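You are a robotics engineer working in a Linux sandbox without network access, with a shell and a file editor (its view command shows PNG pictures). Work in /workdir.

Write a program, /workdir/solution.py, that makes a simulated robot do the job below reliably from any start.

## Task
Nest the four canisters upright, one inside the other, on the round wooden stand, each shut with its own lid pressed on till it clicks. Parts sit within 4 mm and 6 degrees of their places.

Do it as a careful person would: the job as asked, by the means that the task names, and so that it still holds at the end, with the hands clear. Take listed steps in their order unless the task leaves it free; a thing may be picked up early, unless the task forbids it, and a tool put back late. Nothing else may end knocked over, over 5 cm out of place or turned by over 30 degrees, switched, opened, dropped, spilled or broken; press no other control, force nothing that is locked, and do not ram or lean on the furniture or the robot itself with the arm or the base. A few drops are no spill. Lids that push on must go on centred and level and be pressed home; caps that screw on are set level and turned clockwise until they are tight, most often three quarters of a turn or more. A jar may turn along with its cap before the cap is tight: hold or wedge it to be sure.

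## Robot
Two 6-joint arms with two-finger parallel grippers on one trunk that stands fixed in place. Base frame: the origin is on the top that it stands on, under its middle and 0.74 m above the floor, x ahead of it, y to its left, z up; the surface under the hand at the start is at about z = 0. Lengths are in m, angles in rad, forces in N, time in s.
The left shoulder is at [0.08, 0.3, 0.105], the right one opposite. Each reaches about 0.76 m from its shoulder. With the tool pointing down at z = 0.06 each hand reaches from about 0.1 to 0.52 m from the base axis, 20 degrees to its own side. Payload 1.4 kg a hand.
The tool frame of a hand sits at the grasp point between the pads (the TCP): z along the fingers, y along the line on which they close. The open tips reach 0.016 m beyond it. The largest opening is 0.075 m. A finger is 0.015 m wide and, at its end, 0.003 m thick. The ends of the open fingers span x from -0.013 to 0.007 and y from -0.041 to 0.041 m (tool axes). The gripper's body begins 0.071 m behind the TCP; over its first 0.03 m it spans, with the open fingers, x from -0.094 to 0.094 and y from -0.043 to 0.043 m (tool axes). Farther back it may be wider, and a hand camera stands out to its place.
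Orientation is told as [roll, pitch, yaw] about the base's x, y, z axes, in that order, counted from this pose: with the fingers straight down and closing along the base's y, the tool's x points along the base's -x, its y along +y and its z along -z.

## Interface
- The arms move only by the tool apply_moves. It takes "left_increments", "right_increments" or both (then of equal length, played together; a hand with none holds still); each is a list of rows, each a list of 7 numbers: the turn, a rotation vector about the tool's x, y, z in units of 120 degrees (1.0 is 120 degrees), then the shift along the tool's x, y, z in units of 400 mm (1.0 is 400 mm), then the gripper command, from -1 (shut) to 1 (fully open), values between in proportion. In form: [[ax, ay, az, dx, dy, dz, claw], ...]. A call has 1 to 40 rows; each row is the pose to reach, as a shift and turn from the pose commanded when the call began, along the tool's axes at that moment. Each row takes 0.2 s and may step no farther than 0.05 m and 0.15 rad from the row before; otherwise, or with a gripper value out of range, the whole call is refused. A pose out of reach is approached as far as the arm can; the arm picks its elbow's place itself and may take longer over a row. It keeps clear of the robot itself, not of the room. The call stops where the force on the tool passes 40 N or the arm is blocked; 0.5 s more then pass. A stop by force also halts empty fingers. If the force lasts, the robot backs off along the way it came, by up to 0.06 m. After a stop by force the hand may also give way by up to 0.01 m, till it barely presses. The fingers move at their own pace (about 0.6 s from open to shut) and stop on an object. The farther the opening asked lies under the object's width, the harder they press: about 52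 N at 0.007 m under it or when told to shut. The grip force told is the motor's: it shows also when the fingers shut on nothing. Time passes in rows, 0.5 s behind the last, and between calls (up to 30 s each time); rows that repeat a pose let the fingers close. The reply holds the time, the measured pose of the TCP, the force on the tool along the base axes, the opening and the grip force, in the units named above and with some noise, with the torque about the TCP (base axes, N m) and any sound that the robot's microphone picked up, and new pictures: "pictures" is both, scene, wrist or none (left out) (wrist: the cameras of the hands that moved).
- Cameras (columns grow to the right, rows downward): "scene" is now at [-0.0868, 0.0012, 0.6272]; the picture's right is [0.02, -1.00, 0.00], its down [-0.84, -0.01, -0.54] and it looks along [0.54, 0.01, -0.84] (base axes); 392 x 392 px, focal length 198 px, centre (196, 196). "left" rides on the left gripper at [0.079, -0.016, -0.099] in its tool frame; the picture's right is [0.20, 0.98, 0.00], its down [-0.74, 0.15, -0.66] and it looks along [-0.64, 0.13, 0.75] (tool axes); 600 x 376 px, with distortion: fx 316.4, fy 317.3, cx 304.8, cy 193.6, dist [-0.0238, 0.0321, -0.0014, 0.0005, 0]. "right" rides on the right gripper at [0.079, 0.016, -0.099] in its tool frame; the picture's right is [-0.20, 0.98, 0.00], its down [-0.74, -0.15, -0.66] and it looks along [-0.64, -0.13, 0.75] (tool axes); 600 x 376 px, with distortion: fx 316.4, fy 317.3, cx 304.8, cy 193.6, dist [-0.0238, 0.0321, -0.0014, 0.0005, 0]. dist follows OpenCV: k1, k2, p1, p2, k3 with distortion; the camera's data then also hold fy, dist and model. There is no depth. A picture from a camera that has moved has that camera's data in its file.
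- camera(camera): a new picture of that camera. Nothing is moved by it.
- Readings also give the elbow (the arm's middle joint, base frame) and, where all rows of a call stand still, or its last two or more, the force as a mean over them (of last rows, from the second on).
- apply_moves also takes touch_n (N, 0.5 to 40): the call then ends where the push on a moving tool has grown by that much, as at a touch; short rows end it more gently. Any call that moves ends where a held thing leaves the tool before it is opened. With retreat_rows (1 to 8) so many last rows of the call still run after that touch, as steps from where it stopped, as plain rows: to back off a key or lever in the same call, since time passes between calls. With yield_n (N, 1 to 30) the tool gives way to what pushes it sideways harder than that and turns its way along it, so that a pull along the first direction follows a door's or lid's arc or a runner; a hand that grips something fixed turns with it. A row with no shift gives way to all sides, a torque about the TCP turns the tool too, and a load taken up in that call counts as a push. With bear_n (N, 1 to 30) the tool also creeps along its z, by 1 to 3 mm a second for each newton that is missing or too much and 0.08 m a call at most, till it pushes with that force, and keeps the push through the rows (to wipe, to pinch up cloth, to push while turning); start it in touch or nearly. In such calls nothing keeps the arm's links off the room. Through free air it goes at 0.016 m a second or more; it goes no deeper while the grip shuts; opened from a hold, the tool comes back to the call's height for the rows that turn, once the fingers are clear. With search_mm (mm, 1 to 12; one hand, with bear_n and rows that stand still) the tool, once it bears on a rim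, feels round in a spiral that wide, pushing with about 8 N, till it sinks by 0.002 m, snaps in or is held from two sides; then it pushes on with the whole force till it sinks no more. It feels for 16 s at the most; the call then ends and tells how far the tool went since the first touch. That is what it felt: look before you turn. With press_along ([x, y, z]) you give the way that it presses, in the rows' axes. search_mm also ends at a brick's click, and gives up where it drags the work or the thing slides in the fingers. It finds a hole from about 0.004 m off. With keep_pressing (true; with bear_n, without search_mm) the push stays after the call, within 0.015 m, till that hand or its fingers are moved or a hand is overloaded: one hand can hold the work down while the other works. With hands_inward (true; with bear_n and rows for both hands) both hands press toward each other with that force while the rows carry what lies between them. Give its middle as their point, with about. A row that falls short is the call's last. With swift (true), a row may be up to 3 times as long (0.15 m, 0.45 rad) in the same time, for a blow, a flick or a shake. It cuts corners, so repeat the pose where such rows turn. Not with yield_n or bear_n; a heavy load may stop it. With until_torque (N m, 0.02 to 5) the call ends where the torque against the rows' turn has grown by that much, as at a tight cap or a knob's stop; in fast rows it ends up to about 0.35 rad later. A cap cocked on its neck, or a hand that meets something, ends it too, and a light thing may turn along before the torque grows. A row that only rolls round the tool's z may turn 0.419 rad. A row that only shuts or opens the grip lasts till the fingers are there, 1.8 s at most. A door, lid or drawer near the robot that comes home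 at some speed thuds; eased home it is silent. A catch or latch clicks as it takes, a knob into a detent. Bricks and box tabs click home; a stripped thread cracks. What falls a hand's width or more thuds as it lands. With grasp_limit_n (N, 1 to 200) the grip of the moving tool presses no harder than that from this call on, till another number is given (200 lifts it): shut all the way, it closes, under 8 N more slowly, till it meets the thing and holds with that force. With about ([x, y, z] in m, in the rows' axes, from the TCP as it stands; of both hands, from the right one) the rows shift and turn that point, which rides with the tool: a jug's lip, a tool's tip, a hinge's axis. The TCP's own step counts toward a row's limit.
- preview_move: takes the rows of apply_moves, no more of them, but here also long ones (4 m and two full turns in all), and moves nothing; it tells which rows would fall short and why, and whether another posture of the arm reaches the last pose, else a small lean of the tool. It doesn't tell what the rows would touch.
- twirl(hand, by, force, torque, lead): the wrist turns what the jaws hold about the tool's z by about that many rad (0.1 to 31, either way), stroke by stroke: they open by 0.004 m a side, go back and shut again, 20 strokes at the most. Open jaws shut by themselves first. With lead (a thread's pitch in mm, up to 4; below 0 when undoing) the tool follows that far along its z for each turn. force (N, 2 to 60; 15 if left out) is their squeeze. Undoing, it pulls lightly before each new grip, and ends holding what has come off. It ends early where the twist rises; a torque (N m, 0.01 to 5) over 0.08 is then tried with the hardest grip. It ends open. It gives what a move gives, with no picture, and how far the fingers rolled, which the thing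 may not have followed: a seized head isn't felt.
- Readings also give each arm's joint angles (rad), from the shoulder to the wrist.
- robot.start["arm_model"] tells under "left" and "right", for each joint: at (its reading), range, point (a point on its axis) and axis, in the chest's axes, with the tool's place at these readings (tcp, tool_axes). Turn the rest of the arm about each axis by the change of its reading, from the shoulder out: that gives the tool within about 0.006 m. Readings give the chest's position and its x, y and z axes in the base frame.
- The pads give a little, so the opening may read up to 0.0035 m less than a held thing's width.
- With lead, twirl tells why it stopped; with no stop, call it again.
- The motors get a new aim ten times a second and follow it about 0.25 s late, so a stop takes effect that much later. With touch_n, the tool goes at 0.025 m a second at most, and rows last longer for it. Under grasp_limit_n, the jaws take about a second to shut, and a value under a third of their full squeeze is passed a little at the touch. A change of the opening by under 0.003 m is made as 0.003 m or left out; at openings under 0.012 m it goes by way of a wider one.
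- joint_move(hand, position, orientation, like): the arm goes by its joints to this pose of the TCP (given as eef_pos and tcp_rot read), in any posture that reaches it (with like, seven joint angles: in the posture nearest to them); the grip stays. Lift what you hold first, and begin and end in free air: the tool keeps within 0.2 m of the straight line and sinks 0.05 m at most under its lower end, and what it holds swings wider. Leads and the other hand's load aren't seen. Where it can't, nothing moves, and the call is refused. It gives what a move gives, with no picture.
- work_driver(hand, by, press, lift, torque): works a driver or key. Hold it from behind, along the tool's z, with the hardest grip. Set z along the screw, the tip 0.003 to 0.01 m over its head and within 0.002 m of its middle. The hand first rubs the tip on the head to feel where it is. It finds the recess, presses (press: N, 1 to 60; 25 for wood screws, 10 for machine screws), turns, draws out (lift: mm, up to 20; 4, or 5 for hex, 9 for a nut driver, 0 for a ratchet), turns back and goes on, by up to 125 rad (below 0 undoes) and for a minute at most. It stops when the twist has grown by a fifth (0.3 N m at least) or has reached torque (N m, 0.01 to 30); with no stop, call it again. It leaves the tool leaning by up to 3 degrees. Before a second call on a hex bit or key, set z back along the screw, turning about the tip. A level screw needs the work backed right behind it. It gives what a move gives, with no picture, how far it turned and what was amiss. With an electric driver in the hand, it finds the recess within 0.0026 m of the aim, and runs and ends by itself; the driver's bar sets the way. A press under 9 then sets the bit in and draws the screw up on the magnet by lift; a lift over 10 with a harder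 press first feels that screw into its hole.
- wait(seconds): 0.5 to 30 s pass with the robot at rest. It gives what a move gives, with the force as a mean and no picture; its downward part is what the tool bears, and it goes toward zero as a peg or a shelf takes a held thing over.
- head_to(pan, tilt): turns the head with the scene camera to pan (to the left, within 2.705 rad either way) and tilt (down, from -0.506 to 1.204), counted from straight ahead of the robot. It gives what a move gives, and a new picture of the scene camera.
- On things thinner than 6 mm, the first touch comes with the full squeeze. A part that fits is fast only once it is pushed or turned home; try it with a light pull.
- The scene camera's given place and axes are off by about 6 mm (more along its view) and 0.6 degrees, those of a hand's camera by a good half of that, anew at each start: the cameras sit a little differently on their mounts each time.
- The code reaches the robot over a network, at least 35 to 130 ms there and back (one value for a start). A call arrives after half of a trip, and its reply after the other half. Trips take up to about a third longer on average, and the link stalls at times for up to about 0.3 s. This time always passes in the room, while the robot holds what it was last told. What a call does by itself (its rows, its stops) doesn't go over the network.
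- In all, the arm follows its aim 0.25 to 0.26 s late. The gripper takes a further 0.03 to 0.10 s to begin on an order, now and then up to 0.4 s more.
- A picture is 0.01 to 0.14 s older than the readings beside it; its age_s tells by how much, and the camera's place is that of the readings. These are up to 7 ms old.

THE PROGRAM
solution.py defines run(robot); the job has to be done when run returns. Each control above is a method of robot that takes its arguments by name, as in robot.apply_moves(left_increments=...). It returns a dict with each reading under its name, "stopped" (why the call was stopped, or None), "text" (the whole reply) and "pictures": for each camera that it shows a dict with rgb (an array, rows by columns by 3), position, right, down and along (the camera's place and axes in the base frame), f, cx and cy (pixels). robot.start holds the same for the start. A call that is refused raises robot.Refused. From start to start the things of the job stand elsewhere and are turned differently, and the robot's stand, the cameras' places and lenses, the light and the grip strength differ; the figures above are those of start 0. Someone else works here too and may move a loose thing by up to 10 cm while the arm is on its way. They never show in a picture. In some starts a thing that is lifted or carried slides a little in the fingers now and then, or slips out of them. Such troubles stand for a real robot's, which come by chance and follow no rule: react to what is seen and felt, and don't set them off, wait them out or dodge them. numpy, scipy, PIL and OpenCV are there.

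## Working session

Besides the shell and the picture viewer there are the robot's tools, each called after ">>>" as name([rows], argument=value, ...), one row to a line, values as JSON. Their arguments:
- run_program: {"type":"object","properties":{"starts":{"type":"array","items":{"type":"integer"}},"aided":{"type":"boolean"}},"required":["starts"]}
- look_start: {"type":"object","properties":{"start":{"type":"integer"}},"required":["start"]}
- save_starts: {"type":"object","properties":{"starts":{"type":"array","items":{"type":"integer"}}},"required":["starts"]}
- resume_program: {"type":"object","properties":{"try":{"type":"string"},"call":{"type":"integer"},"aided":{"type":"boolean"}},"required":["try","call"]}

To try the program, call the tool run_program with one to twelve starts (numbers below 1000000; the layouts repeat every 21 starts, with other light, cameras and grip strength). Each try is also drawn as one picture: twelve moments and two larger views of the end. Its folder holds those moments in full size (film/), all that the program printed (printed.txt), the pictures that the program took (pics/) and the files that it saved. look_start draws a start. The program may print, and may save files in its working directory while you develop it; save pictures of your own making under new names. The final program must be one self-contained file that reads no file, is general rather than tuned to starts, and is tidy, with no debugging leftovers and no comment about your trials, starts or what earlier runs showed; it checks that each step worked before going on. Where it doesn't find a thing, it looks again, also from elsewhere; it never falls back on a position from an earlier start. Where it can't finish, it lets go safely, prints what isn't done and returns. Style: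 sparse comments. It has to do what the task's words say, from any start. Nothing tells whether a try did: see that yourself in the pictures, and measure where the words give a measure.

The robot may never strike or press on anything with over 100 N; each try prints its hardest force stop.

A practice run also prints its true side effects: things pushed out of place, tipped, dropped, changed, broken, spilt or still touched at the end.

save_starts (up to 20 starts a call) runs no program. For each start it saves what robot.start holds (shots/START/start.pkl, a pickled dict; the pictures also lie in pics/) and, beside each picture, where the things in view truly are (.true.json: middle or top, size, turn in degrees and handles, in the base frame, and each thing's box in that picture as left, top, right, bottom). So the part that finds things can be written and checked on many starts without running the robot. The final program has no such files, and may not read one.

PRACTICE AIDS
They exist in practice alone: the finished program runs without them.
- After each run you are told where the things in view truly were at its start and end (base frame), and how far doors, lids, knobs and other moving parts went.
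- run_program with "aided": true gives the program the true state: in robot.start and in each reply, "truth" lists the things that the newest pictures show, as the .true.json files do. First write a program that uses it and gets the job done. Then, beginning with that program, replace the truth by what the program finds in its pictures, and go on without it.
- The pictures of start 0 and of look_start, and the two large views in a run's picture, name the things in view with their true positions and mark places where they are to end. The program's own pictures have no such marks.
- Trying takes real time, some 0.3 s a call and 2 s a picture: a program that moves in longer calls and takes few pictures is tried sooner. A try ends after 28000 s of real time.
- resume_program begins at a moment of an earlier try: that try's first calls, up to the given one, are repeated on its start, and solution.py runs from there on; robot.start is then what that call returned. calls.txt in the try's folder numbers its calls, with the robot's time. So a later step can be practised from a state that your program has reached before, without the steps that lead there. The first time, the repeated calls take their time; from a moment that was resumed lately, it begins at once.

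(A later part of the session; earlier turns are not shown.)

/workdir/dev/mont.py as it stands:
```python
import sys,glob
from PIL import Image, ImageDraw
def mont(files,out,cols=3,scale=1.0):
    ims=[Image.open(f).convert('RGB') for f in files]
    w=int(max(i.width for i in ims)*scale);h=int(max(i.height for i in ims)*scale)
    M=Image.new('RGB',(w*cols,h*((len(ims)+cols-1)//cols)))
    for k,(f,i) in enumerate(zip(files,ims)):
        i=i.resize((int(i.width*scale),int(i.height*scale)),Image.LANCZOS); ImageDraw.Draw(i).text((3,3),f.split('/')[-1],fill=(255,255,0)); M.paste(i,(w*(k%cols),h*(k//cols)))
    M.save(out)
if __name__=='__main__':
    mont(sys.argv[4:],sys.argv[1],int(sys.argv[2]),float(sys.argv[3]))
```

View /workdir/dev/a.png

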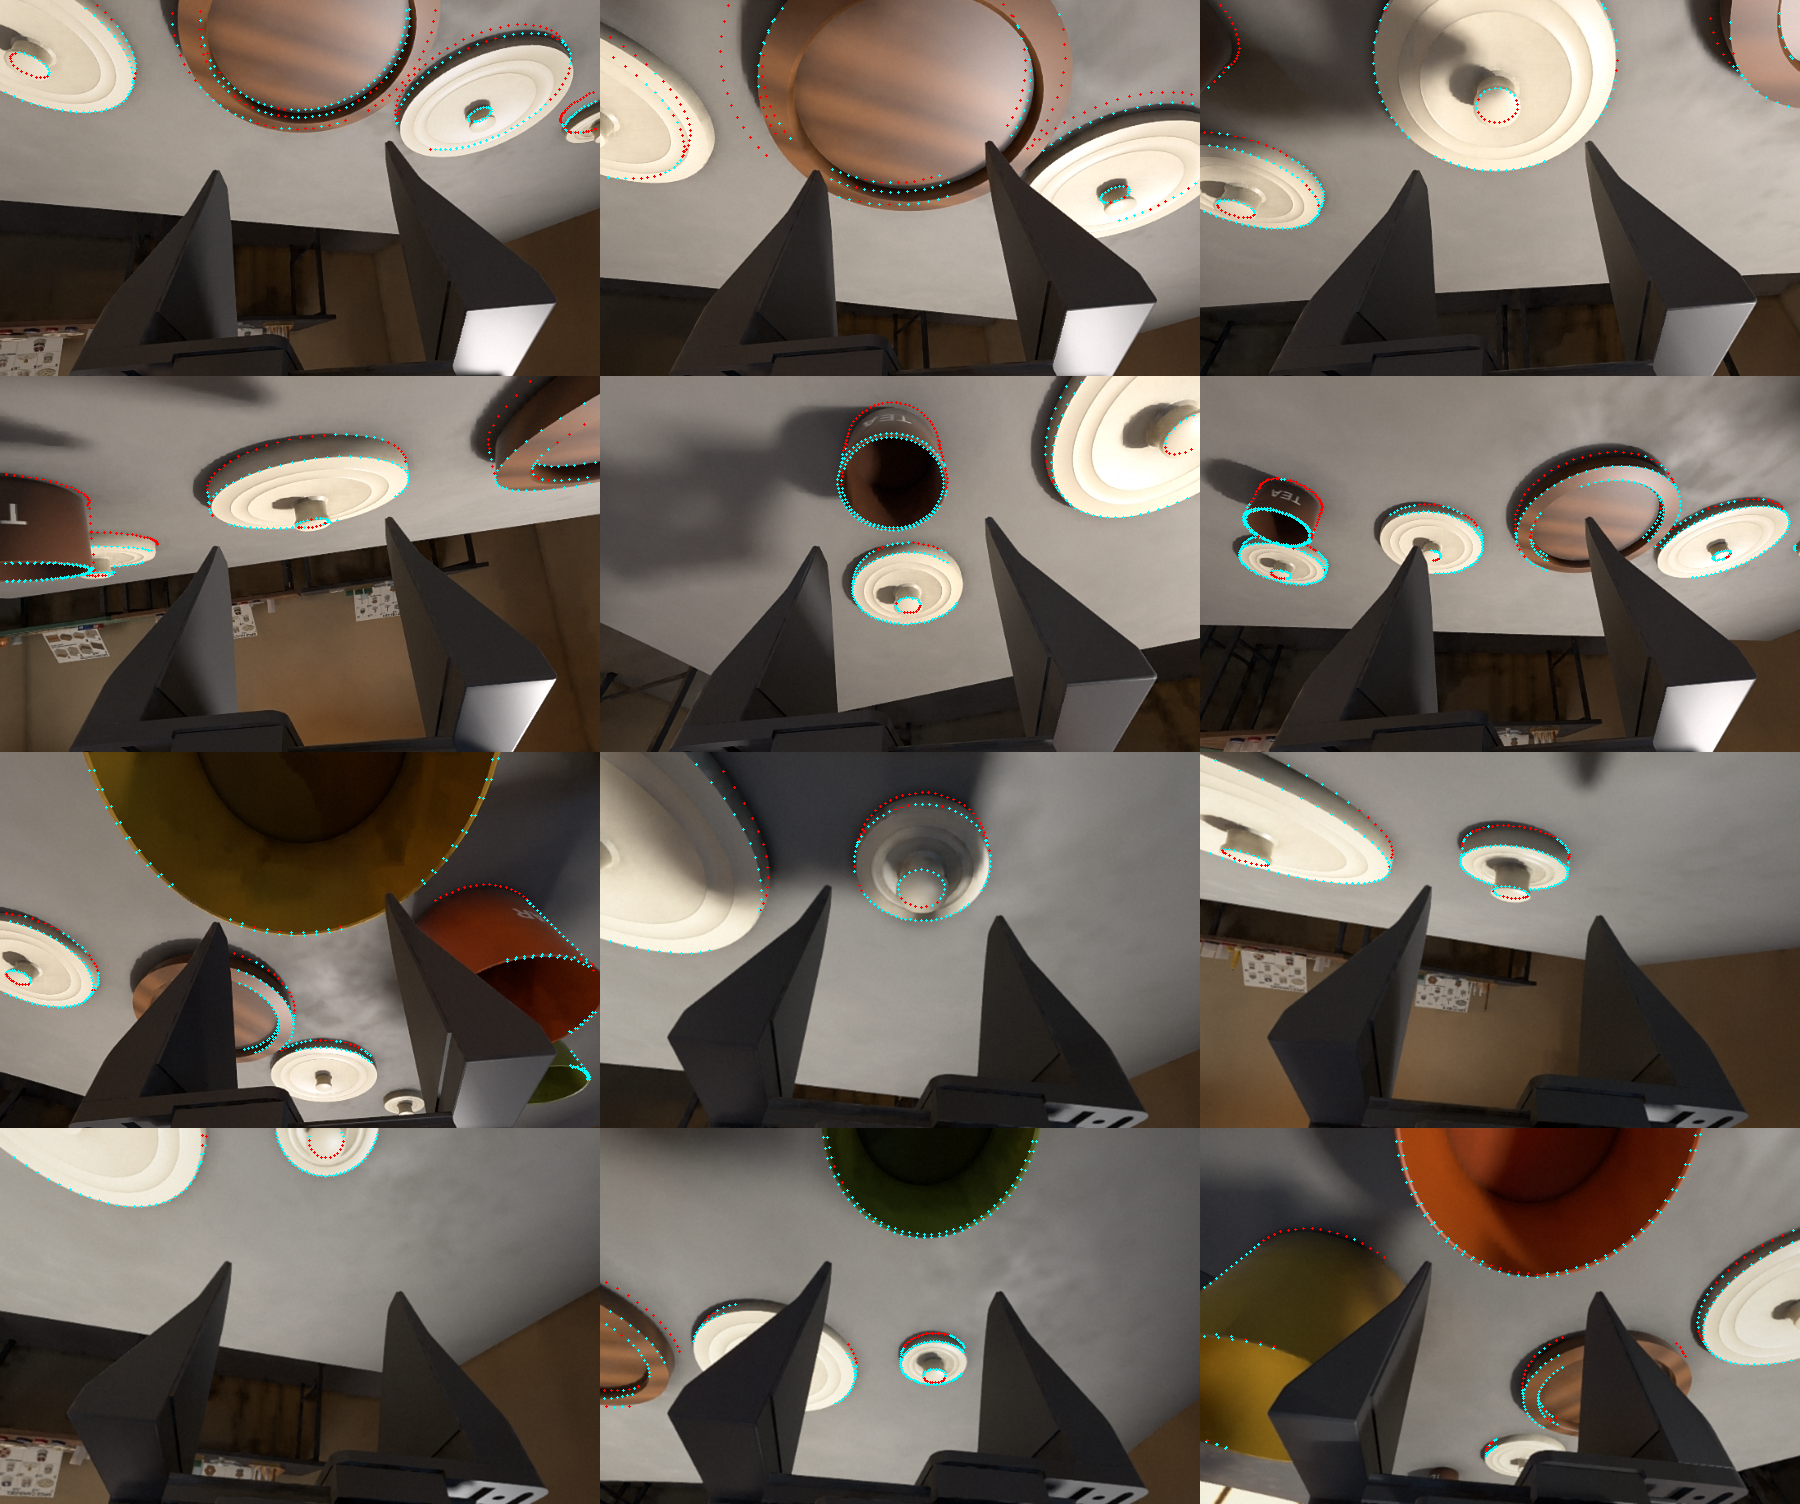

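```bash
cd /workdir; cat > dev/xl.py <<'E'
import numpy as np, pickle
from scipy.spatial.transform import Rotation as Ro
np.set_printoptions(precision=4,suppress=True,linewidth=200)
DOWN=np.diag([-1.,1,-1])
BASE={'left':np.array([.06,.3]),'right':np.array([.06,-.3])}
def pose(r,h): return np.array(r[h+'_eef_pos']),Ro.from_euler('xyz',r[h+'_tcp_rot']).as_matrix()@DOWN
def ori(yaw,pitch,roll=0): return Ro.from_euler('xyz',[0,-pitch,yaw]).as_matrix()@DOWN@Ro.from_rotvec([0,0,roll]).as_matrix()
def az(h,p): d=np.array(p[:2])-BASE[h]; return np.arctan2(d[1],d[0])
class X:
    def __init__(s,robot):
        s.robot=robot;s.log=[robot.start];s.r=robot.start;s.cmd={};s.g={'left':1,'right':1};s.T={};s.upd(robot.start)
    def upd(s,r):
        for t in r.get('truth',[]): s.T[t['name'].split()[0]]=t
    def c(s,n): return np.array(s.T[n]['centre'])
    def show(s,*ns): print('    ',*[(n,s.T[n]['centre'],s.T[n]['tilt'],s.T[n]['foot_top_z']) for n in ns])
    def rec(s,r):
        s.log.append(r);s.upd(r)
        if 'time_s' in r: s.r=r
        else: r.update({k:v for k,v in s.r.items() if k not in r})
        return r
    def jm(s,h,p,R):
        s.rec(s.robot.joint_move(hand=h,position=list(map(float,p)),orientation=list(Ro.from_matrix(R@DOWN).as_euler('xyz'))));s.cmd[h]=(np.array(p,float),R)
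    def rows(s,h,p,R,g,step):
        p0,R0=s.cmd[h]; d=R0.T@(p-p0); w=Ro.from_matrix(R0.T@R).as_rotvec()
        n=int(max(1,np.ceil(np.linalg.norm(d)/step),np.ceil(np.linalg.norm(w)/.12)))
        return [list(w*k/n/(2*np.pi/3))+list(d*k/n/.4)+[g] for k in range(1,n+1)]
    def go(s,h,p,R=None,g=None,pic=None,step=.025,hold=0,say=True,**kw):
        p=np.array(p,float);R=s.cmd[h][1] if R is None else R
        if g is not None: s.g[h]=g
        rows=s.rows(h,p,R,s.g[h],step);rows+=[rows[-1]]*hold
        if pic: kw['pictures']=pic
        r=s.rec(s.robot.apply_moves(**{h+'_increments':rows},**kw)); s.cmd[h]=(p,R)
        pm,Rm=pose(r,h)
        if say: print('GO',len(s.log)-1,h,p,'err',np.round((pm-p)*1e3,1),np.round(np.degrees(Ro.from_matrix(Rm@R.T).as_rotvec()),1),r['stopped'],'F',r[h+'_contact_force'],r[h+'_torque'],'w',r[h+'_gripper_width'],r[h+'_grip_force'],'t',r['time_s'],{k:v for k,v in r.items() if not k.startswith(('left','right','chest','head','text','time_s','truth','pictures','stopped'))})
        return r
    def rel(s,h,d,**kw): return s.go(h,s.cmd[h][0]+np.array(d),**kw)
    def to(s,h,p,pitch,roll=0,**kw): return s.go(h,p,ori(az(h,p),pitch,roll),**kw)
    def cam(s,c): return s.rec(s.robot.camera(camera=c))
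    def save(s): pickle.dump(s.log,open('log.pkl','wb'))
E
cat > solution.py <<'E'
import sys; sys.path.insert(0,'/workdir/dev')
from xl import *
def run(robot):
    x=X(robot)
    try: body(x,robot)
    finally: x.save()
def body(x,robot):
    x.jm('left',[.35,.3,.2],ori(0,.5)); x.jm('right',[.42,-.3,.2],ori(0,.5))
    h='right';P=.25;E=np.array([.005,0,0])
    c=x.c('medium')+E
    x.to(h,[*c[:2],.07],P,g=.3,pic='wrist')
    x.to(h,[*c[:2],.04],P,step=.01)
    r=x.to(h,[*c[:2],.032],P,step=.004,hold=2,pic='wrist')
    r=x.rel(h,[0,0,.030-r[h+'_eef_pos'][2]],hold=2,pic='wrist'); x.show('medium')
    x.rel(h,[0,0,0],g=-1,hold=3,pic='wrist'); x.show('medium')
    x.rel(h,[0,0,.04],pic='wrist',step=.01); x.show('medium')
    x.to(h,[.4,-.15,.17],P+.05,pic='wrist'); x.show('medium')
    s=x.c('sugar')
    x.to(h,[.3,.0,.16],P,pic='wrist'); x.show('medium')
    r=x.to(h,[*s[:2],.145],P,pic='wrist'); x.show('medium','sugar')
    x.go('left',[.31,.27,.13],ori(-.5,.0),say=True)
    x.go('left',[.29,.23,.12],ori(-1.3,.35),say=True)
    x.go('left',[.26,.22,.12],ori(-2.0,.5),say=True,pic='wrist')
    for k in range(3):
        d=s-x.c('medium'); d[2]=.101-x.T['medium']['foot_top_z'][0]
        x.rel(h,d,pic='wrist',hold=1,step=.01); x.show('medium','sugar')
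    x.cam('left')
    for k in range(12):
        r=x.rel(h,[0,0,-.004],pic='wrist',hold=2); x.show('medium','sugar')
        if k%3==0: x.cam('left')
        if r['stopped'] or 'click' in r['text']: print(r['text']); break
    x.cam('left')
E
```

```text
(no output)
```

>>> run_program(starts=[0], aided=true)

```text
start 0: the program ran to its end; ended at 42 s after 35 calls; force stops 0; side effects: nest sugar lid is still touched; picture: runs/005_start0/film.png
truly, at the start (base frame, m): wooden stand middle [0.465, -0.042, 0.011], turned 91.0 degrees; flour canister middle [0.174, -0.15, 0.062], turned -10.0 degrees; sugar canister middle [0.195, 0.091, 0.048], turned -82.0 degrees; coffee canister middle [0.243, 0.283, 0.035], turned 107.0 degrees; tea canister middle [0.487, -0.395, 0.021], turned -108.0 degrees; large canister lid middle [0.485, 0.16, 0.014], turned 0.0 degrees; medium canister lid middle [0.537, -0.239, 0.014], turned -77.0 degrees; small canister lid middle [0.607, -0.439, 0.014], turned 12.0 degrees; tiny canister lid middle [0.458, 0.323, 0.014], turned 73.0 degrees
truly, at the end (base frame, m): wooden stand middle [0.465, -0.042, 0.011], turned 91.0 degrees; flour canister middle [0.174, -0.15, 0.062], turned -10.0 degrees; sugar canister middle [0.195, 0.092, 0.048], turned -82.0 degrees; coffee canister middle [0.243, 0.283, 0.035], turned 107.0 degrees; tea canister middle [0.487, -0.395, 0.021], turned -108.0 degrees; large canister lid middle [0.485, 0.16, 0.014], turned 0.0 degrees; medium canister lid middle [0.195, 0.092, 0.102], turned -11.0 degrees; small canister lid middle [0.607, -0.439, 0.014], turned 12.0 degrees; tiny canister lid middle [0.458, 0.323, 0.014], turned 73.0 degrees
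21]) ('sugar', [0.195, 0.092, 0.048], 0, [0.0, 0.096])
GO 22 right [0.191 0.105 0.125] err [1.  0.5 1.4] [0.1 0.2 0.2] None F [1.8, 4.1, 2.2] [0.03, 0.0, 0.03] w 0.022 52.5 t 30.7 {}
     ('medium', [0.195, 0.092, 0.104], 1, [0.088, 0.12]) ('sugar', [0.195, 0.092, 0.048], 0, [0.0, 0.096])
GO 23 right [0.191 0.105 0.121] err [0.8 0.4 4.9] [0.6 0.1 0.2] None F [2.1, 3.9, 5.6] [-0.03, 0.14, 0.04] w 0.022 52.3 t 31.9 {}
     ('medium', [0.195, 0.092, 0.104], 1, [0.089, 0.119]) ('sugar', [0.195, 0.092, 0.048], 0, [0.0, 0.096])
GO 25 right [0.191 0.105 0.117] err [0.4 0.3 8.9] [ 1.  -0.1  0.2] None F [0.7, 2.9, 5.5] [-0.1, 0.19, 0.03] w 0.022 52.1 t 33.2 {}
     ('medium', [0.195, 0.092, 0.103], 1, [0.089, 0.118]) ('sugar', [0.195, 0.092, 0.048], 0, [0.0, 0.096])
GO 26 right [0.191 0.105 0.113] err [ 0.3  0.1 12.9] [ 1.4 -0.2  0.1] None F [1.2, 3.0, 7.7] [-0.22, 0.18, 0.0] w 0.022 52.4 t 34.4 {}
     ('medium', [0.194, 0.092, 0.104], 1, [0.088, 0.119]) ('sugar', [0.195, 0.092, 0.048], 0, [0.0, 0.096])
GO 27 right [0.191 0.105 0.109] err [ 0.1  0.  16.8] [ 1.8 -0.3  0.1] None F [1.3, 2.7, 8.2] [-0.28, 0.21, 0.04] w 0.022 51.8 t 35.6 {}
     ('medium', [0.194, 0.092, 0.104], 1, [0.088, 0.119]) ('sugar', [0.195, 0.092, 0.048], 0, [0.0, 0.096])
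GO 29 right [0.191 0.105 0.105] err [ 0.8 -0.1 19.5] [ 1.9 -0.3  0. ] None F [1.4, 3.7, 10.3] [-0.35, 0.16, 0.01] w 0.022 51.6 t 36.9 {}
     ('medium', [0.194, 0.092, 0.103], 1, [0.087, 0.118]) ('sugar', [0.195, 0.092, 0.048], 0, [0.0, 0.096])
GO 30 right [0.191 0.105 0.101] err [ 0.6  0.  23.5] [ 2.4 -0.4  0.1] None F [0.8, 2.0, 10.0] [-0.35, 0.21, 0.02] w 0.022 51.8 t 38.0 {}
     ('medium', [0.194, 0.092, 0.103], 1, [0.087, 0.118]) ('sugar', [0.195, 0.092, 0.048], 0, [0.0, 0.096])
GO 31 right [0.191 0.105 0.097] err [ 0.4  0.1 27.3] [ 2.7 -0.5  0.1] None F [1.5, 2.9, 11.8] [-0.38, 0.23, -0.01] w 0.0224 52.0 t 39.2 {}
     ('medium', [0.194, 0.092, 0.103], 1, [0.087, 0.118]) ('sugar', [0.195, 0.092, 0.048], 0, [0.0, 0.096])
GO 33 right [0.191 0.105 0.093] err [ 0.3  0.2 31.1] [ 3.1 -0.7  0.1] None F [1.6, 1.4, 14.3] [-0.34, 0.21, -0.02] w 0.0224 51.6 t 40.6 {}
     ('medium', [0.194, 0.092, 0.103], 1, [0.087, 0.118]) ('sugar', [0.195, 0.092, 0.048], 0, [0.0, 0.096])
GO 34 right [0.191 0.105 0.089] err [ 0.5  0.3 34.8] [ 3.4 -0.7  0.1] None F [-0.2, 0.5, 15.6] [-0.27, 0.39, 0.02] w 0.022 52.4 t 41.8 {'heard': 'snap'}
     ('medium', [0.195, 0.092, 0.102], 0, [0.088, 0.116]) ('sugar', [0.195, 0.092, 0.048], 0, [0.0, 0.096])
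```

```bash
cd /workdir; cut -c1-220 runs/005_start0/printed.txt | head -42; P=runs/005_start0/pics; ls $P/*.png | tr '\n' ' '; python3 dev/mont.py dev/a.png 3 1 $(ls $P/*.png | sed -n '4p;6p;7p;8p;10p;11p;12p;13p;16p;17p') $(ls $P/*.png | tail -2)
```

```text
GO 3 right [ 0.542 -0.239  0.07 ] err [ 2.1 -0.9  5.4] [-0.  -0.8 -0.4] None F [-7.5, -1.2, -1.9] [-0.02, -0.05, -0.02] w 0.049 0.1 t 4.5 {}
GO 4 right [ 0.542 -0.239  0.04 ] err [-0.4 -0.5 -3.3] [-0.1  0.9 -0.2] None F [6.8, 0.1, 1.5] [-0.03, 0.05, 0.02] w 0.049 0.2 t 5.7 {}
GO 5 right [ 0.542 -0.239  0.032] err [-0.2 -0.6 -1.5] [-0.1  0.8 -0.2] None F [5.2, 0.3, 1.1] [-0.01, 0.04, -0.01] w 0.049 0.1 t 7.1 {}
GO 6 right [ 0.542  -0.239   0.0315] err [-0.3 -0.7 -1.1] [-0.1  0.6 -0.2] None F [5.0, 0.6, 1.1] [0.02, 0.05, -0.07] w 0.049 0.1 t 8.5 {}
     ('medium', [0.537, -0.239, 0.014], 0, [0.0, 0.028])
GO 7 right [ 0.542  -0.239   0.0315] err [-0.1 -0.5 -0.9] [-0.2  0.2 -0.3] None F [4.5, 0.1, 1.8] [0.01, 0.11, -0.01] w 0.022 51.7 t 10.1 {}
     ('medium', [0.537, -0.243, 0.014], 0, [0.0, 0.029])
GO 8 right [ 0.542  -0.239   0.0715] err [-0.5 -1.6  2.5] [-0.2 -0.4 -0.2] None F [-8.8, -0.1, -3.0] [0.01, -0.06, -0.01] w 0.022 52.3 t 11.6 {}
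     ('medium', [0.537, -0.243, 0.058], 1, [0.043, 0.074])
GO 9 right [ 0.4  -0.15  0.17] err [ 2.6 -0.1 -2.8] [ 0.   0.2 -0.1] None F [1.8, 0.9, -0.4] [0.02, -0.04, 0.08] w 0.022 51.5 t 13.8 {}
     ('medium', [0.399, -0.155, 0.15], 3, [0.132, 0.167])
GO 10 right [0.3  0.   0.16] err [-2.4 -1.5  0. ] [ 0.2 -0.2 -0. ] None F [-2.4, -3.9, -2.8] [0.02, 0.01, 0.02] w 0.022 52.1 t 16.0 {}
     ('medium', [0.296, -0.011, 0.141], 1, [0.126, 0.156])
GO 11 right [0.195 0.091 0.145] err [ 0.4 -0.3  1.8] [ 0.1  0.1 -0.1] None F [-2.2, -5.7, -3.1] [0.02, 0.01, -0.05] w 0.022 51.9 t 18.0 {}
     ('medium', [0.198, 0.078, 0.125], 1, [0.11, 0.141]) ('sugar', [0.195, 0.091, 0.048], 0, [0.0, 0.096])
GO 12 left [0.31 0.27 0.13] err [3.1 0.1 1.6] [-0.6 -1.3  0.2] None F [-0.3, 0.5, 0.9] [-0.02, -0.05, 0.05] w 0.0749 0.0 t 19.8 {}
GO 13 left [0.29 0.23 0.12] err [0.5 2.4 0.3] [0.4 0.3 0.7] None F [3.8, -0.7, 2.7] [0.05, 0.02, 0.05] w 0.0749 0.1 t 21.9 {}
GO 14 left [0.26 0.22 0.12] err [-1.8  0.8 -1. ] [0.3 0.1 0.3] None F [-1.3, -0.4, -1.5] [0.03, 0.0, 0.02] w 0.0749 0.0 t 23.7 {}
GO 15 right [0.192 0.104 0.136] err [ 0.4 -3.   2. ] [-0.3  0.3  0.2] None F [-0.8, -3.6, -2.1] [-0.02, 0.04, 0.02] w 0.022 51.8 t 24.9 {}
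     ('medium', [0.195, 0.088, 0.116], 1, [0.1, 0.132]) ('sugar', [0.195, 0.091, 0.048], 0, [0.0, 0.096])
GO 16 right [0.192 0.107 0.137] err [ 1.3 -1.   1.6] [0.3 0.1 0.2] None F [-0.7, -5.0, -1.6] [0.02, -0.03, 0.02] w 0.022 52.2 t 25.9 {}
     ('medium', [0.196, 0.093, 0.116], 1, [0.101, 0.132]) ('sugar', [0.195, 0.091, 0.048], 0, [0.0, 0.096])
GO 17 right [0.191 0.105 0.137] err [2.  0.9 1.8] [0.3 0.1 0.2] None F [0.9, 2.2, 0.6] [0.01, 0.01, 0.0] w 0.022 52.0 t 26.9 {}
     ('medium', [0.196, 0.093, 0.116], 1, [0.101, 0.132]) ('sugar', [0.195, 0.091, 0.048], 0, [0.0, 0.096])
GO 19 right [0.191 0.105 0.133] err [ 1.2 -0.8 -1.2] [-0.4  0.4  0.2] None F [1.2, 1.8, 1.1] [-0.02, 0.06, -0.02] w 0.022 52.2 t 28.2 {}
     ('medium', [0.195, 0.091, 0.109], 1, [0.093, 0.125]) ('sugar', [0.195, 0.091, 0.048], 0, [0.0, 0.096])
GO 21 right [0.191 0.105 0.129] err [ 1.1 -0.1 -1.6] [-0.3  0.3  0.2] None F [1.8, 3.7, 1.1] [0.0, 0.03, 0.02] w 0.022 51.8 t 29.5 {}
     ('medium', [0.195, 0.092, 0.105], 1, [0.089, 0.121]) ('sugar', [0.195, 0.092, 0.048], 0, [0.0, 0.096])
GO 22 right [0.191 0.105 0.125] err [1.  0.5 1.4] [0.1 0.2 0.2] None F [1.8, 4.1, 2.2] [0.03, 0.0, 0.03] w 0.022 52.5 t 30.7 {}
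     ('medium', [0.195, 0.092, 0.104], 1, [0.088, 0.12]) ('sugar', [0.195, 0.092, 0.048], 0, [0.0, 0.096])
GO 23 right [0.191 0.105 0.121] err [0.8 0.4 4.9] [0.6 0.1 0.2] None F [2.1, 3.9, 5.6] [-0.03, 0.14, 0.04] w 0.022 52.3 t 31.9 {}
     ('medium', [0.195, 0.092, 0.104], 1, [0.089, 0.119]) ('sugar', [0.195, 0.092, 0.048], 0, [0.0, 0.096])
GO 25 right [0.191 0.105 0.117] err [0.4 0.3 8.9] [ 1.  -0.1  0.2] None F [0.7, 2.9, 5.5] [-0.1, 0.19, 0.03] w 0.022 52.1 t 33.2 {}
     ('medium', [0.195, 0.092, 0.103], 1, [0.089, 0.118]) ('sugar', [0.195, 0.092, 0.048], 0, [0.0, 0.096])
GO 26 right [0.191 0.105 0.113] err [ 0.3  0.1 12.9] [ 1.4 -0.2  0.1] None F [1.2, 3.0, 7.7] [-0.22, 0.18, 0.0] w 0.022 52.4 t 34.4 {}
     ('medium', [0.194, 0.092, 0.104], 1, [0.088, 0.119]) ('sugar', [0.195, 0.092, 0.048], 0, [0.0, 0.096])
GO 27 right [0.191 0.105 0.109] err [ 0.1  0.  16.8] [ 1.8 -0.3  0.1] None F [1.3, 2.7, 8.2] [-0.28, 0.21, 0.04] w 0.022 51.8 t 35.6 {}
     ('medium', [0.194, 0.092, 0.104], 1, [0.088, 0.119]) ('sugar', [0.195, 0.092, 0.048], 0, [0.0, 0.096])
GO 29 right [0.191 0.105 0.105] err [ 0.8 -0.1 19.5] [ 1.9 -0.3  0. ] None F [1.4, 3.7, 10.3] [-0.35, 0.16, 0.01] w 0.022 51.6 t 36.9 {}
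     ('medium', [0.194, 0.092, 0.103], 1, [0.087, 0.118]) ('sugar', [0.195, 0.092, 0.048], 0, [0.0, 0.096])
GO 30 right [0.191 0.105 0.101] err [ 0.6  0.  23.5] [ 2.4 -0.4  0.1] None F [0.8, 2.0, 10.0] [-0.35, 0.21, 0.02] w 0.022 51.8 t 38.0 {}
     ('medium', [0.194, 0.092, 0.103], 1, [0.087, 0.118]) ('sugar', [0.195, 0.092, 0.048], 0, [0.0, 0.096])
runs/005_start0/pics/000_left.png runs/005_start0/pics/000_right.png runs/005_start0/pics/000_scene.png runs/005_start0/pics/003_right.png runs/005_start0/pics/006_right.png runs/005_start0/pics/007_right.png runs/005_start0/pics/008_right.png runs/005_start0/pics/009_right.png runs/005_start0/pics/011_right.png runs/005_start0/pics/012_right.png runs/005_start0/pics/013_right.png runs/005_start0/pics/017_left.png runs/005_start0/pics/019_right.png runs/005_start0/pics/020_right.png runs/005_start0/pics/021_right.png runs/005_start0/pics/022_left.png runs/005_start0/pics/023_right.png runs/005_start0/pics/024_left.png runs/005_start0/pics/025_right.png runs/005_start0/pics/027_right.png runs/005_start0/pics/028_right.png runs/005_start0/pics/029_left.png runs/005_start0/pics/030_right.png runs/005_start0/pics/031_right.png runs/005_start0/pics/032_right.png runs/005_start0/pics/034_left.png runs/005_start0/pics/035_right.png runs/005_start0/pics/036_right.png runs/005_start0/pics/037_right.png runs/005_start0/pics/038_left.png runs/005_start0/pics/039_right.png runs/005_start0/pics/040_right.png runs/005_start0/pics/042_left.png 
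```

View /workdir/dev/a.png

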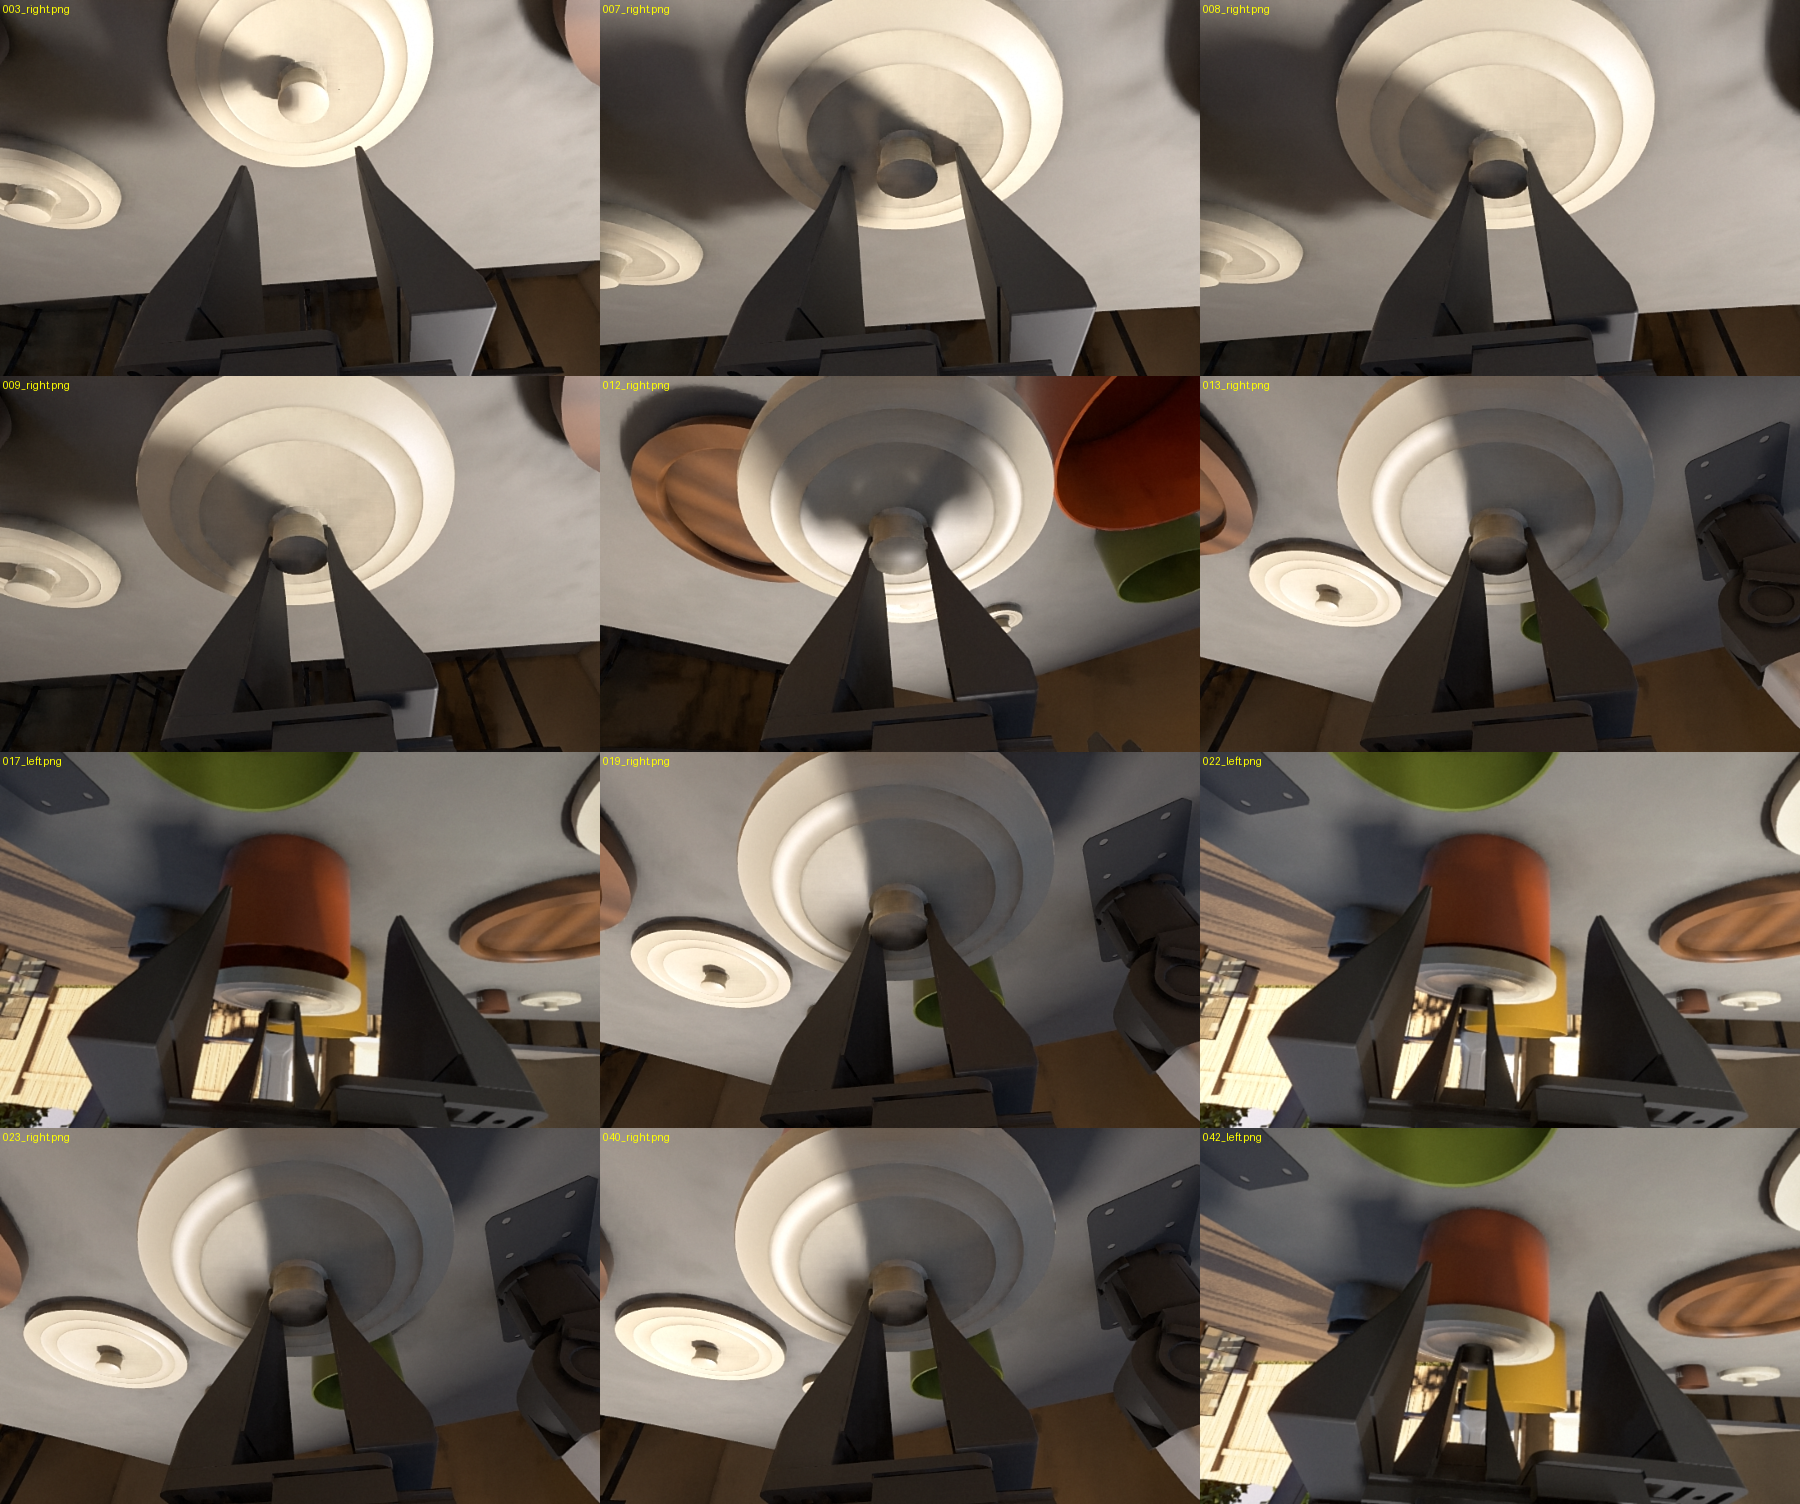

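```bash
cd /workdir; cat > solution.py <<'E'
import sys; sys.path.insert(0,'/workdir/dev')
from xl import *
def run(robot):
    x=X(robot)
    try: body(x,robot)
    finally: x.save()
def weigh(x,h):
    F=[]
    for d in (-.03,.03,-.03,.03):
        r=x.rel(h,[0,0,d],step=.01,hold=3,say=False); F.append(r[h+'_contact_force']+r[h+'_torque']+[r[h+'_eef_pos'][2]-x.cmd[h][0][2]])
    print('weigh',np.array(F),np.mean(F,0))
def body(x,robot):
    h='right';P=.25
    x.cmd[h]=(np.array([.191,.105,.089]),ori(az(h,[.195,.091]),P));x.g[h]=-1
    x.cmd['left']=(np.array([.26,.22,.12]),ori(-2,.5))
    x.rel(h,[0,0,.035],step=.01,pic='wrist');x.show('medium','sugar')
    x.rel(h,[0,0,.015],step=.005,pic='wrist');x.show('medium','sugar')
    x.rel(h,[0,0,.04],step=.01,pic='wrist');x.show('medium','sugar'); x.cam('left')
    weigh(x,h)
    x.to(h,[.27,.0,.2],P+.05,pic='wrist');x.show('medium','sugar')
    x.to(h,[.27,-.03,.265],P+.12,pic='wrist');x.show('medium','sugar')
    f=x.c('flour')
    x.to(h,[*f[:2],.265],P+.12,pic='wrist');x.show('medium','sugar','flour')
    for z in (.13,.10,.06,.03,.01,.008,.006,.002,.0,-.002):
        d=f-x.c('sugar'); d[2]=z-(x.c('sugar')[2]-.048)
        x.go(h,x.cmd[h][0]+d,ori(az(h,f),P+(.1 if z>.09 else 0)),pic='wrist',hold=1,step=.01); x.show('medium','sugar','flour')
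    x.rel(h,[0,0,0],g=0,hold=3,pic='wrist'); x.show('medium','sugar','flour')
    x.rel(h,[0,0,.07],pic='wrist'); x.show('medium','sugar','flour')
    x.rel(h,[0,0,.0],g=1)
    weigh(x,h)
    # look at the gripper with the other camera
    x.go('left',[.36,.15,.2],ori(-1.0,.9))
    x.go(h,[.33,-.08,.22],ori(.7,.5))
    for R in (ori(.7,.5),ori(0,.3),ori(-.7,.1),ori(1.9,.1)):
        x.go(h,[.40,-.06,.15],R); x.cam('left')
E
```

```text
(no output)
```

>>> resume_program(try="005_start0", call=42, aided=true)

```text
refused: call: 1 to 35 in that try
```

>>> resume_program(try="005_start0", call=35, aided=true)

```text
start 0: the program ran to its end; ended at 98 s after 38 calls; force stops 0; side effects: none; picture: runs/006_start0/film.png
truly, at the start (base frame, m): wooden stand middle [0.465, -0.042, 0.011], turned 91.0 degrees; flour canister middle [0.174, -0.15, 0.062], turned -10.0 degrees; sugar canister middle [0.195, 0.091, 0.048], turned -82.0 degrees; coffee canister middle [0.243, 0.283, 0.035], turned 107.0 degrees; tea canister middle [0.487, -0.395, 0.021], turned -108.0 degrees; large canister lid middle [0.485, 0.16, 0.014], turned 0.0 degrees; medium canister lid middle [0.537, -0.239, 0.014], turned -77.0 degrees; small canister lid middle [0.607, -0.439, 0.014], turned 12.0 degrees; tiny canister lid middle [0.458, 0.323, 0.014], turned 73.0 degrees
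truly, at the end (base frame, m): wooden stand middle [0.465, -0.042, 0.011], turned 91.0 degrees; flour canister middle [0.174, -0.15, 0.062], turned -10.0 degrees; coffee canister middle [0.243, 0.283, 0.035], turned 107.0 degrees; tea canister middle [0.487, -0.395, 0.021], turned -108.0 degrees; large canister lid middle [0.485, 0.16, 0.014], turned 0.0 degrees; medium canister lid middle [0.172, -0.151, 0.106], turned -28.0 degrees; small canister lid middle [0.607, -0.439, 0.014], turned 12.0 degrees; tiny canister lid middle [0.458, 0.323, 0.014], turned 73.0 degrees
062], 0, [0.0, 0.123])
GO 20 right [ 0.165 -0.152  0.129] err [10.7 14.1 -3.3] [ 1.5 -0.9  0.2] None F [-0.7, -0.3, 8.2] [0.13, 0.05, 0.0] w 0.0224 52.2 t 69.4 {}
     ('medium', [0.174, -0.149, 0.107], 1, [0.092, 0.123]) ('sugar', [0.174, -0.15, 0.053], 1, [0.004, 0.102]) ('flour', [0.174, -0.15, 0.062], 0, [0.0, 0.123])
GO 21 right [ 0.165 -0.152  0.122] err [ 9.9 13.4  2.8] [ 1.8 -1.2  0.2] None F [-0.8, -2.8, 12.8] [0.17, 0.06, 0.02] w 0.0224 52.0 t 70.4 {}
     ('medium', [0.174, -0.15, 0.107], 0, [0.092, 0.121]) ('sugar', [0.174, -0.15, 0.052], 0, [0.004, 0.101]) ('flour', [0.174, -0.15, 0.062], 0, [0.0, 0.123])
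GO 22 right [ 0.165 -0.152  0.122] err [ 9.3 12.5  3.5] [ 1.7 -1.1  0.2] None F [-0.2, -0.6, 1.0] [-0.02, 0.0, 0.01] w 0.0374 0.0 t 72.4 {}
     ('medium', [0.172, -0.151, 0.106], 0, [0.092, 0.12]) ('sugar', [0.172, -0.151, 0.052], 0, [0.004, 0.1]) ('flour', [0.174, -0.15, 0.062], 0, [0.0, 0.123])
GO 23 right [ 0.165 -0.152  0.192] err [ 12.   14.7 -13.5] [ 0.8 -0.3  0.3] None F [-1.7, -2.2, -3.6] [0.06, -0.04, 0.0] w 0.0374 0.1 t 73.6 {}
     ('medium', [0.172, -0.151, 0.106], 0, [0.092, 0.12]) ('sugar', [0.172, -0.151, 0.052], 0, [0.004, 0.1]) ('flour', [0.174, -0.15, 0.062], 0, [0.0, 0.123])
GO 24 right [ 0.165 -0.152  0.192] err [ 12.2  14.9 -13.4] [ 0.8 -0.3  0.3] None F [-0.6, -0.5, -0.7] [0.05, -0.02, 0.02] w 0.0749 0.1 t 75.2 {}
weigh [[ 0.4     1.3     0.7    -0.05    0.04   -0.02   -0.0115]
 [-2.1    -0.7    -2.8     0.01   -0.02    0.01   -0.014 ]
 [ 1.1     1.6     1.1    -0.01    0.03    0.01   -0.0122]
 [-0.8    -1.     -1.9     0.05   -0.03    0.04   -0.0137]] [-0.35    0.3    -0.725   0.      0.005   0.01   -0.0129]
GO 29 left [0.36 0.15 0.2 ] err [ 0.  -0.6  0.2] [-0.1  0.3 -0.3] None F [1.7, 0.2, 2.4] [0.03, 0.05, -0.02] w 0.0749 0.2 t 84.7 {}
GO 30 right [ 0.33 -0.08  0.22] err [ 8.3 13.7 -8.2] [ 0.4 -0.4  0.7] None F [-3.9, -1.8, -4.3] [0.01, 0.03, 0.0] w 0.0749 0.1 t 86.9 {}
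GO 31 right [ 0.4  -0.06  0.15] err [ 8.  13.7 -8.7] [ 0.2 -0.1  0.1] None F [-4.3, -2.2, -2.2] [-0.04, 0.02, -0.03] w 0.0749 0.0 t 88.5 {}
GO 33 right [ 0.4  -0.06  0.15] err [10.9 15.5 -5.4] [ 1.3 -1.   0.5] None F [-3.7, -3.1, -2.6] [0.03, -0.03, 0.07] w 0.0749 0.2 t 90.6 {}
GO 35 right [ 0.4  -0.06  0.15] err [10.9 15.6 -7.6] [-0.3 -4.4 11.8] None F [-3.7, -2.4, -1.9] [0.02, -0.02, 0.02] w 0.0749 0.1 t 92.5 {}
GO 37 right [ 0.4  -0.06  0.15] err [ 15.1  15.6 -14.2] [-0.6 -3.8 11.1] None F [4.5, 3.2, 1.5] [0.0, -0.05, -0.04] w 0.0749 0.0 t 97.5 {}
```

```bash
cd /workdir; cut -c1-220 runs/006_start0/printed.txt | head -42; P=runs/006_start0/pics; ls $P/*.png | xargs -n1 basename | tr '\n' ' '; python3 dev/mont.py dev/a.png 3 1 $(ls $P/*.png | tail -21 | sed -n '2p;6p;8p;9p;10p;11p;15p;16p;18p;19p;20p;21p')
```

```text
GO 1 right [0.191 0.105 0.124] err [1.5 3.2 3.2] [ 1.3 -0.   0.1] None F [0.6, 0.7, 0.0] [0.08, -0.05, 0.03] w 0.022 52.6 t 43.3 {}
     ('medium', [0.195, 0.095, 0.104], 2, [0.087, 0.121]) ('sugar', [0.195, 0.092, 0.05], 2, [-0.001, 0.102])
GO 2 right [0.191 0.105 0.139] err [-0.1 -1.6 -0.7] [0.1 0.4 0.1] None F [-1.2, -3.7, -3.3] [0.08, 0.03, 0.04] w 0.022 52.0 t 44.7 {}
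     ('medium', [0.193, 0.09, 0.116], 4, [0.097, 0.135]) ('sugar', [0.192, 0.087, 0.062], 4, [0.009, 0.115])
GO 3 right [0.191 0.105 0.179] err [ 0.9 -0.9 -0.9] [0.1 0.4 0.3] None F [-3.5, -7.5, -5.9] [0.07, -0.02, 0.05] w 0.022 52.1 t 46.3 {}
     ('medium', [0.194, 0.092, 0.156], 4, [0.138, 0.175]) ('sugar', [0.193, 0.089, 0.102], 4, [0.049, 0.155])
weigh [[ 1.4     4.      0.3    -0.02    0.03    0.03   -0.0082]
 [-1.4    -5.     -2.7     0.04    0.02    0.03   -0.0001]
 [ 1.7     4.2     1.      0.      0.05    0.     -0.0079]
 [-0.1    -3.6    -4.4     0.05    0.02    0.03   -0.0007]] [ 0.4    -0.1    -1.45    0.0175  0.03    0.0225 -0.0042]
GO 9 right [0.27 0.   0.2 ] err [-0.1  0.3 -6.4] [-0.9  0.5 -0.3] None F [2.0, 2.1, 1.2] [0.0, -0.01, 0.03] w 0.022 52.0 t 55.4 {}
     ('medium', [0.268, -0.009, 0.174], 1, [0.157, 0.19]) ('sugar', [0.268, -0.011, 0.12], 1, [0.07, 0.169])
GO 10 right [ 0.27  -0.03   0.265] err [  0.4   6.3 -17.7] [-1.4  0.9  0.4] None F [-0.4, -0.9, -3.6] [0.05, -0.02, 0.0] w 0.022 51.8 t 56.6 {}
     ('medium', [0.268, -0.031, 0.227], 2, [0.21, 0.245]) ('sugar', [0.27, -0.03, 0.173], 2, [0.122, 0.225])
GO 11 right [ 0.174 -0.15   0.265] err [  6.2  10.2 -13.4] [-0.7  0.4  0.2] None F [2.0, 1.5, 1.6] [0.0, 0.05, -0.01] w 0.022 52.1 t 58.6 {}
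     ('medium', [0.179, -0.148, 0.232], 3, [0.213, 0.251]) ('sugar', [0.181, -0.146, 0.178], 3, [0.125, 0.231]) ('flour', [0.174, -0.15, 0.062], 0, [0.0, 0.123])
GO 12 right [ 0.167 -0.154  0.265] err [ 12.2  13.1 -13.9] [ 0.3 -0.4  0.3] None F [1.6, 1.5, 1.7] [0.04, -0.04, 0.0] w 0.022 52.0 t 59.4 {}
     ('medium', [0.178, -0.149, 0.232], 3, [0.213, 0.251]) ('sugar', [0.18, -0.147, 0.178], 3, [0.125, 0.231]) ('flour', [0.174, -0.15, 0.062], 0, [0.0, 0.123])
GO 13 right [ 0.161 -0.157  0.235] err [ 10.5  13.1 -14.6] [0.1 0.1 0.4] None F [1.3, -0.4, -0.4] [-0.02, 0.05, 0.03] w 0.022 52.2 t 61.0 {}
     ('medium', [0.17, -0.153, 0.201], 3, [0.183, 0.219]) ('sugar', [0.172, -0.151, 0.147], 3, [0.095, 0.199]) ('flour', [0.174, -0.15, 0.062], 0, [0.0, 0.123])
GO 14 right [ 0.163 -0.156  0.196] err [ 12.5  13.  -11.7] [ 0.9 -0.7  0. ] None F [0.2, 0.3, 0.4] [0.01, 0.02, -0.01] w 0.022 52.3 t 62.6 {}
     ('medium', [0.173, -0.153, 0.166], 2, [0.149, 0.182]) ('sugar', [0.173, -0.155, 0.112], 2, [0.061, 0.162]) ('flour', [0.174, -0.15, 0.062], 0, [0.0, 0.123])
GO 15 right [ 0.164 -0.151  0.162] err [ 11.5  14.3 -12.4] [ 0.5 -0.3  0.3] None F [1.9, 0.2, 0.5] [-0.03, 0.05, 0.02] w 0.022 51.4 t 64.2 {}
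     ('medium', [0.174, -0.148, 0.131], 2, [0.114, 0.148]) ('sugar', [0.173, -0.15, 0.077], 2, [0.025, 0.128]) ('flour', [0.174, -0.15, 0.062], 0, [0.0, 0.123])
GO 16 right [ 0.165 -0.151  0.143] err [ 11.4  14.2 -12.8] [ 0.4 -0.2  0.1] None F [0.5, 0.8, 0.2] [-0.01, 0.0, -0.02] w 0.022 52.1 t 65.4 {}
     ('medium', [0.175, -0.148, 0.111], 3, [0.094, 0.129]) ('sugar', [0.174, -0.15, 0.057], 3, [0.006, 0.109]) ('flour', [0.174, -0.15, 0.062], 0, [0.0, 0.123])
GO 17 right [ 0.165 -0.151  0.142] err [ 11.1  13.6 -12.9] [ 0.4 -0.2  0.1] None F [1.4, 0.7, 0.5] [-0.01, 0.01, 0.01] w 0.022 52.3 t 66.4 {}
     ('medium', [0.174, -0.148, 0.11], 3, [0.093, 0.128]) ('sugar', [0.173, -0.151, 0.056], 3, [0.005, 0.108]) ('flour', [0.174, -0.15, 0.062], 0, [0.0, 0.123])
GO 18 right [ 0.166 -0.15   0.14 ] err [ 11.1  14.2 -11.9] [ 0.6 -0.3  0.1] None F [0.4, 0.6, -0.2] [-0.01, 0.04, 0.01] w 0.022 52.2 t 67.4 {}
     ('medium', [0.176, -0.147, 0.109], 2, [0.093, 0.126]) ('sugar', [0.175, -0.149, 0.055], 2, [0.004, 0.106]) ('flour', [0.174, -0.15, 0.062], 0, [0.0, 0.123])
GO 19 right [ 0.165 -0.151  0.135] err [11.3 14.6 -8.6] [ 0.9 -0.6  0.1] None F [0.1, 0.2, 4.9] [0.05, -0.02, 0.0] w 0.0224 52.6 t 68.4 {}
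     ('medium', [0.175, -0.148, 0.108], 2, [0.092, 0.124]) ('sugar', [0.174, -0.149, 0.054], 2, [0.003, 0.104]) ('flour', [0.174, -0.15, 0.062], 0, [0.0, 0.123])
GO 20 right [ 0.165 -0.152  0.129] err [10.7 14.1 -3.3] [ 1.5 -0.9  0.2] None F [-0.7, -0.3, 8.2] [0.13, 0.05, 0.0] w 0.0224 52.2 t 69.4 {}
     ('medium', [0.174, -0.149, 0.107], 1, [0.092, 0.123]) ('sugar', [0.174, -0.15, 0.053], 1, [0.004, 0.102]) ('flour', [0.174, -0.15, 0.062], 0, [0.0, 0.123])
GO 21 right [ 0.165 -0.152  0.122] err [ 9.9 13.4  2.8] [ 1.8 -1.2  0.2] None F [-0.8, -2.8, 12.8] [0.17, 0.06, 0.02] w 0.0224 52.0 t 70.4 {}
     ('medium', [0.174, -0.15, 0.107], 0, [0.092, 0.121]) ('sugar', [0.174, -0.15, 0.052], 0, [0.004, 0.101]) ('flour', [0.174, -0.15, 0.062], 0, [0.0, 0.123])
GO 22 right [ 0.165 -0.152  0.122] err [ 9.3 12.5  3.5] [ 1.7 -1.1  0.2] None F [-0.2, -0.6, 1.0] [-0.02, 0.0, 0.01] w 0.0374 0.0 t 72.4 {}
     ('medium', [0.172, -0.151, 0.106], 0, [0.092, 0.12]) ('sugar', [0.172, -0.151, 0.052], 0, [0.004, 0.1]) ('flour', [0.174, -0.15, 0.062], 0, [0.0, 0.123])
GO 23 right [ 0.165 -0.152  0.192] err [ 12.   14.7 -13.5] [ 0.8 -0.3  0.3] None F [-1.7, -2.2, -3.6] [0.06, -0.04, 0.0] w 0.0374 0.1 t 73.6 {}
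     ('medium', [0.172, -0.151, 0.106], 0, [0.092, 0.12]) ('sugar', [0.172, -0.151, 0.052], 0, [0.004, 0.1]) ('flour', [0.174, -0.15, 0.062], 0, [0.0, 0.123])
GO 24 right [ 0.165 -0.152  0.192] err [ 12.2  14.9 -13.4] [ 0.8 -0.3  0.3] None F [-0.6, -0.5, -0.7] [0.05, -0.02, 0.02] w 0.0749 0.1 t 75.2 {}
weigh [[ 0.4     1.3     0.7    -0.05    0.04   -0.02   -0.0115]
043_left.png 044_right.png 045_right.png 046_right.png 047_left.png 054_right.png 055_right.png 056_right.png 057_right.png 059_right.png 060_right.png 061_right.png 062_right.png 064_right.png 065_right.png 066_right.png 067_right.png 068_right.png 069_right.png 071_right.png 082_left.png 085_left.png 087_left.png 090_left.png 
```

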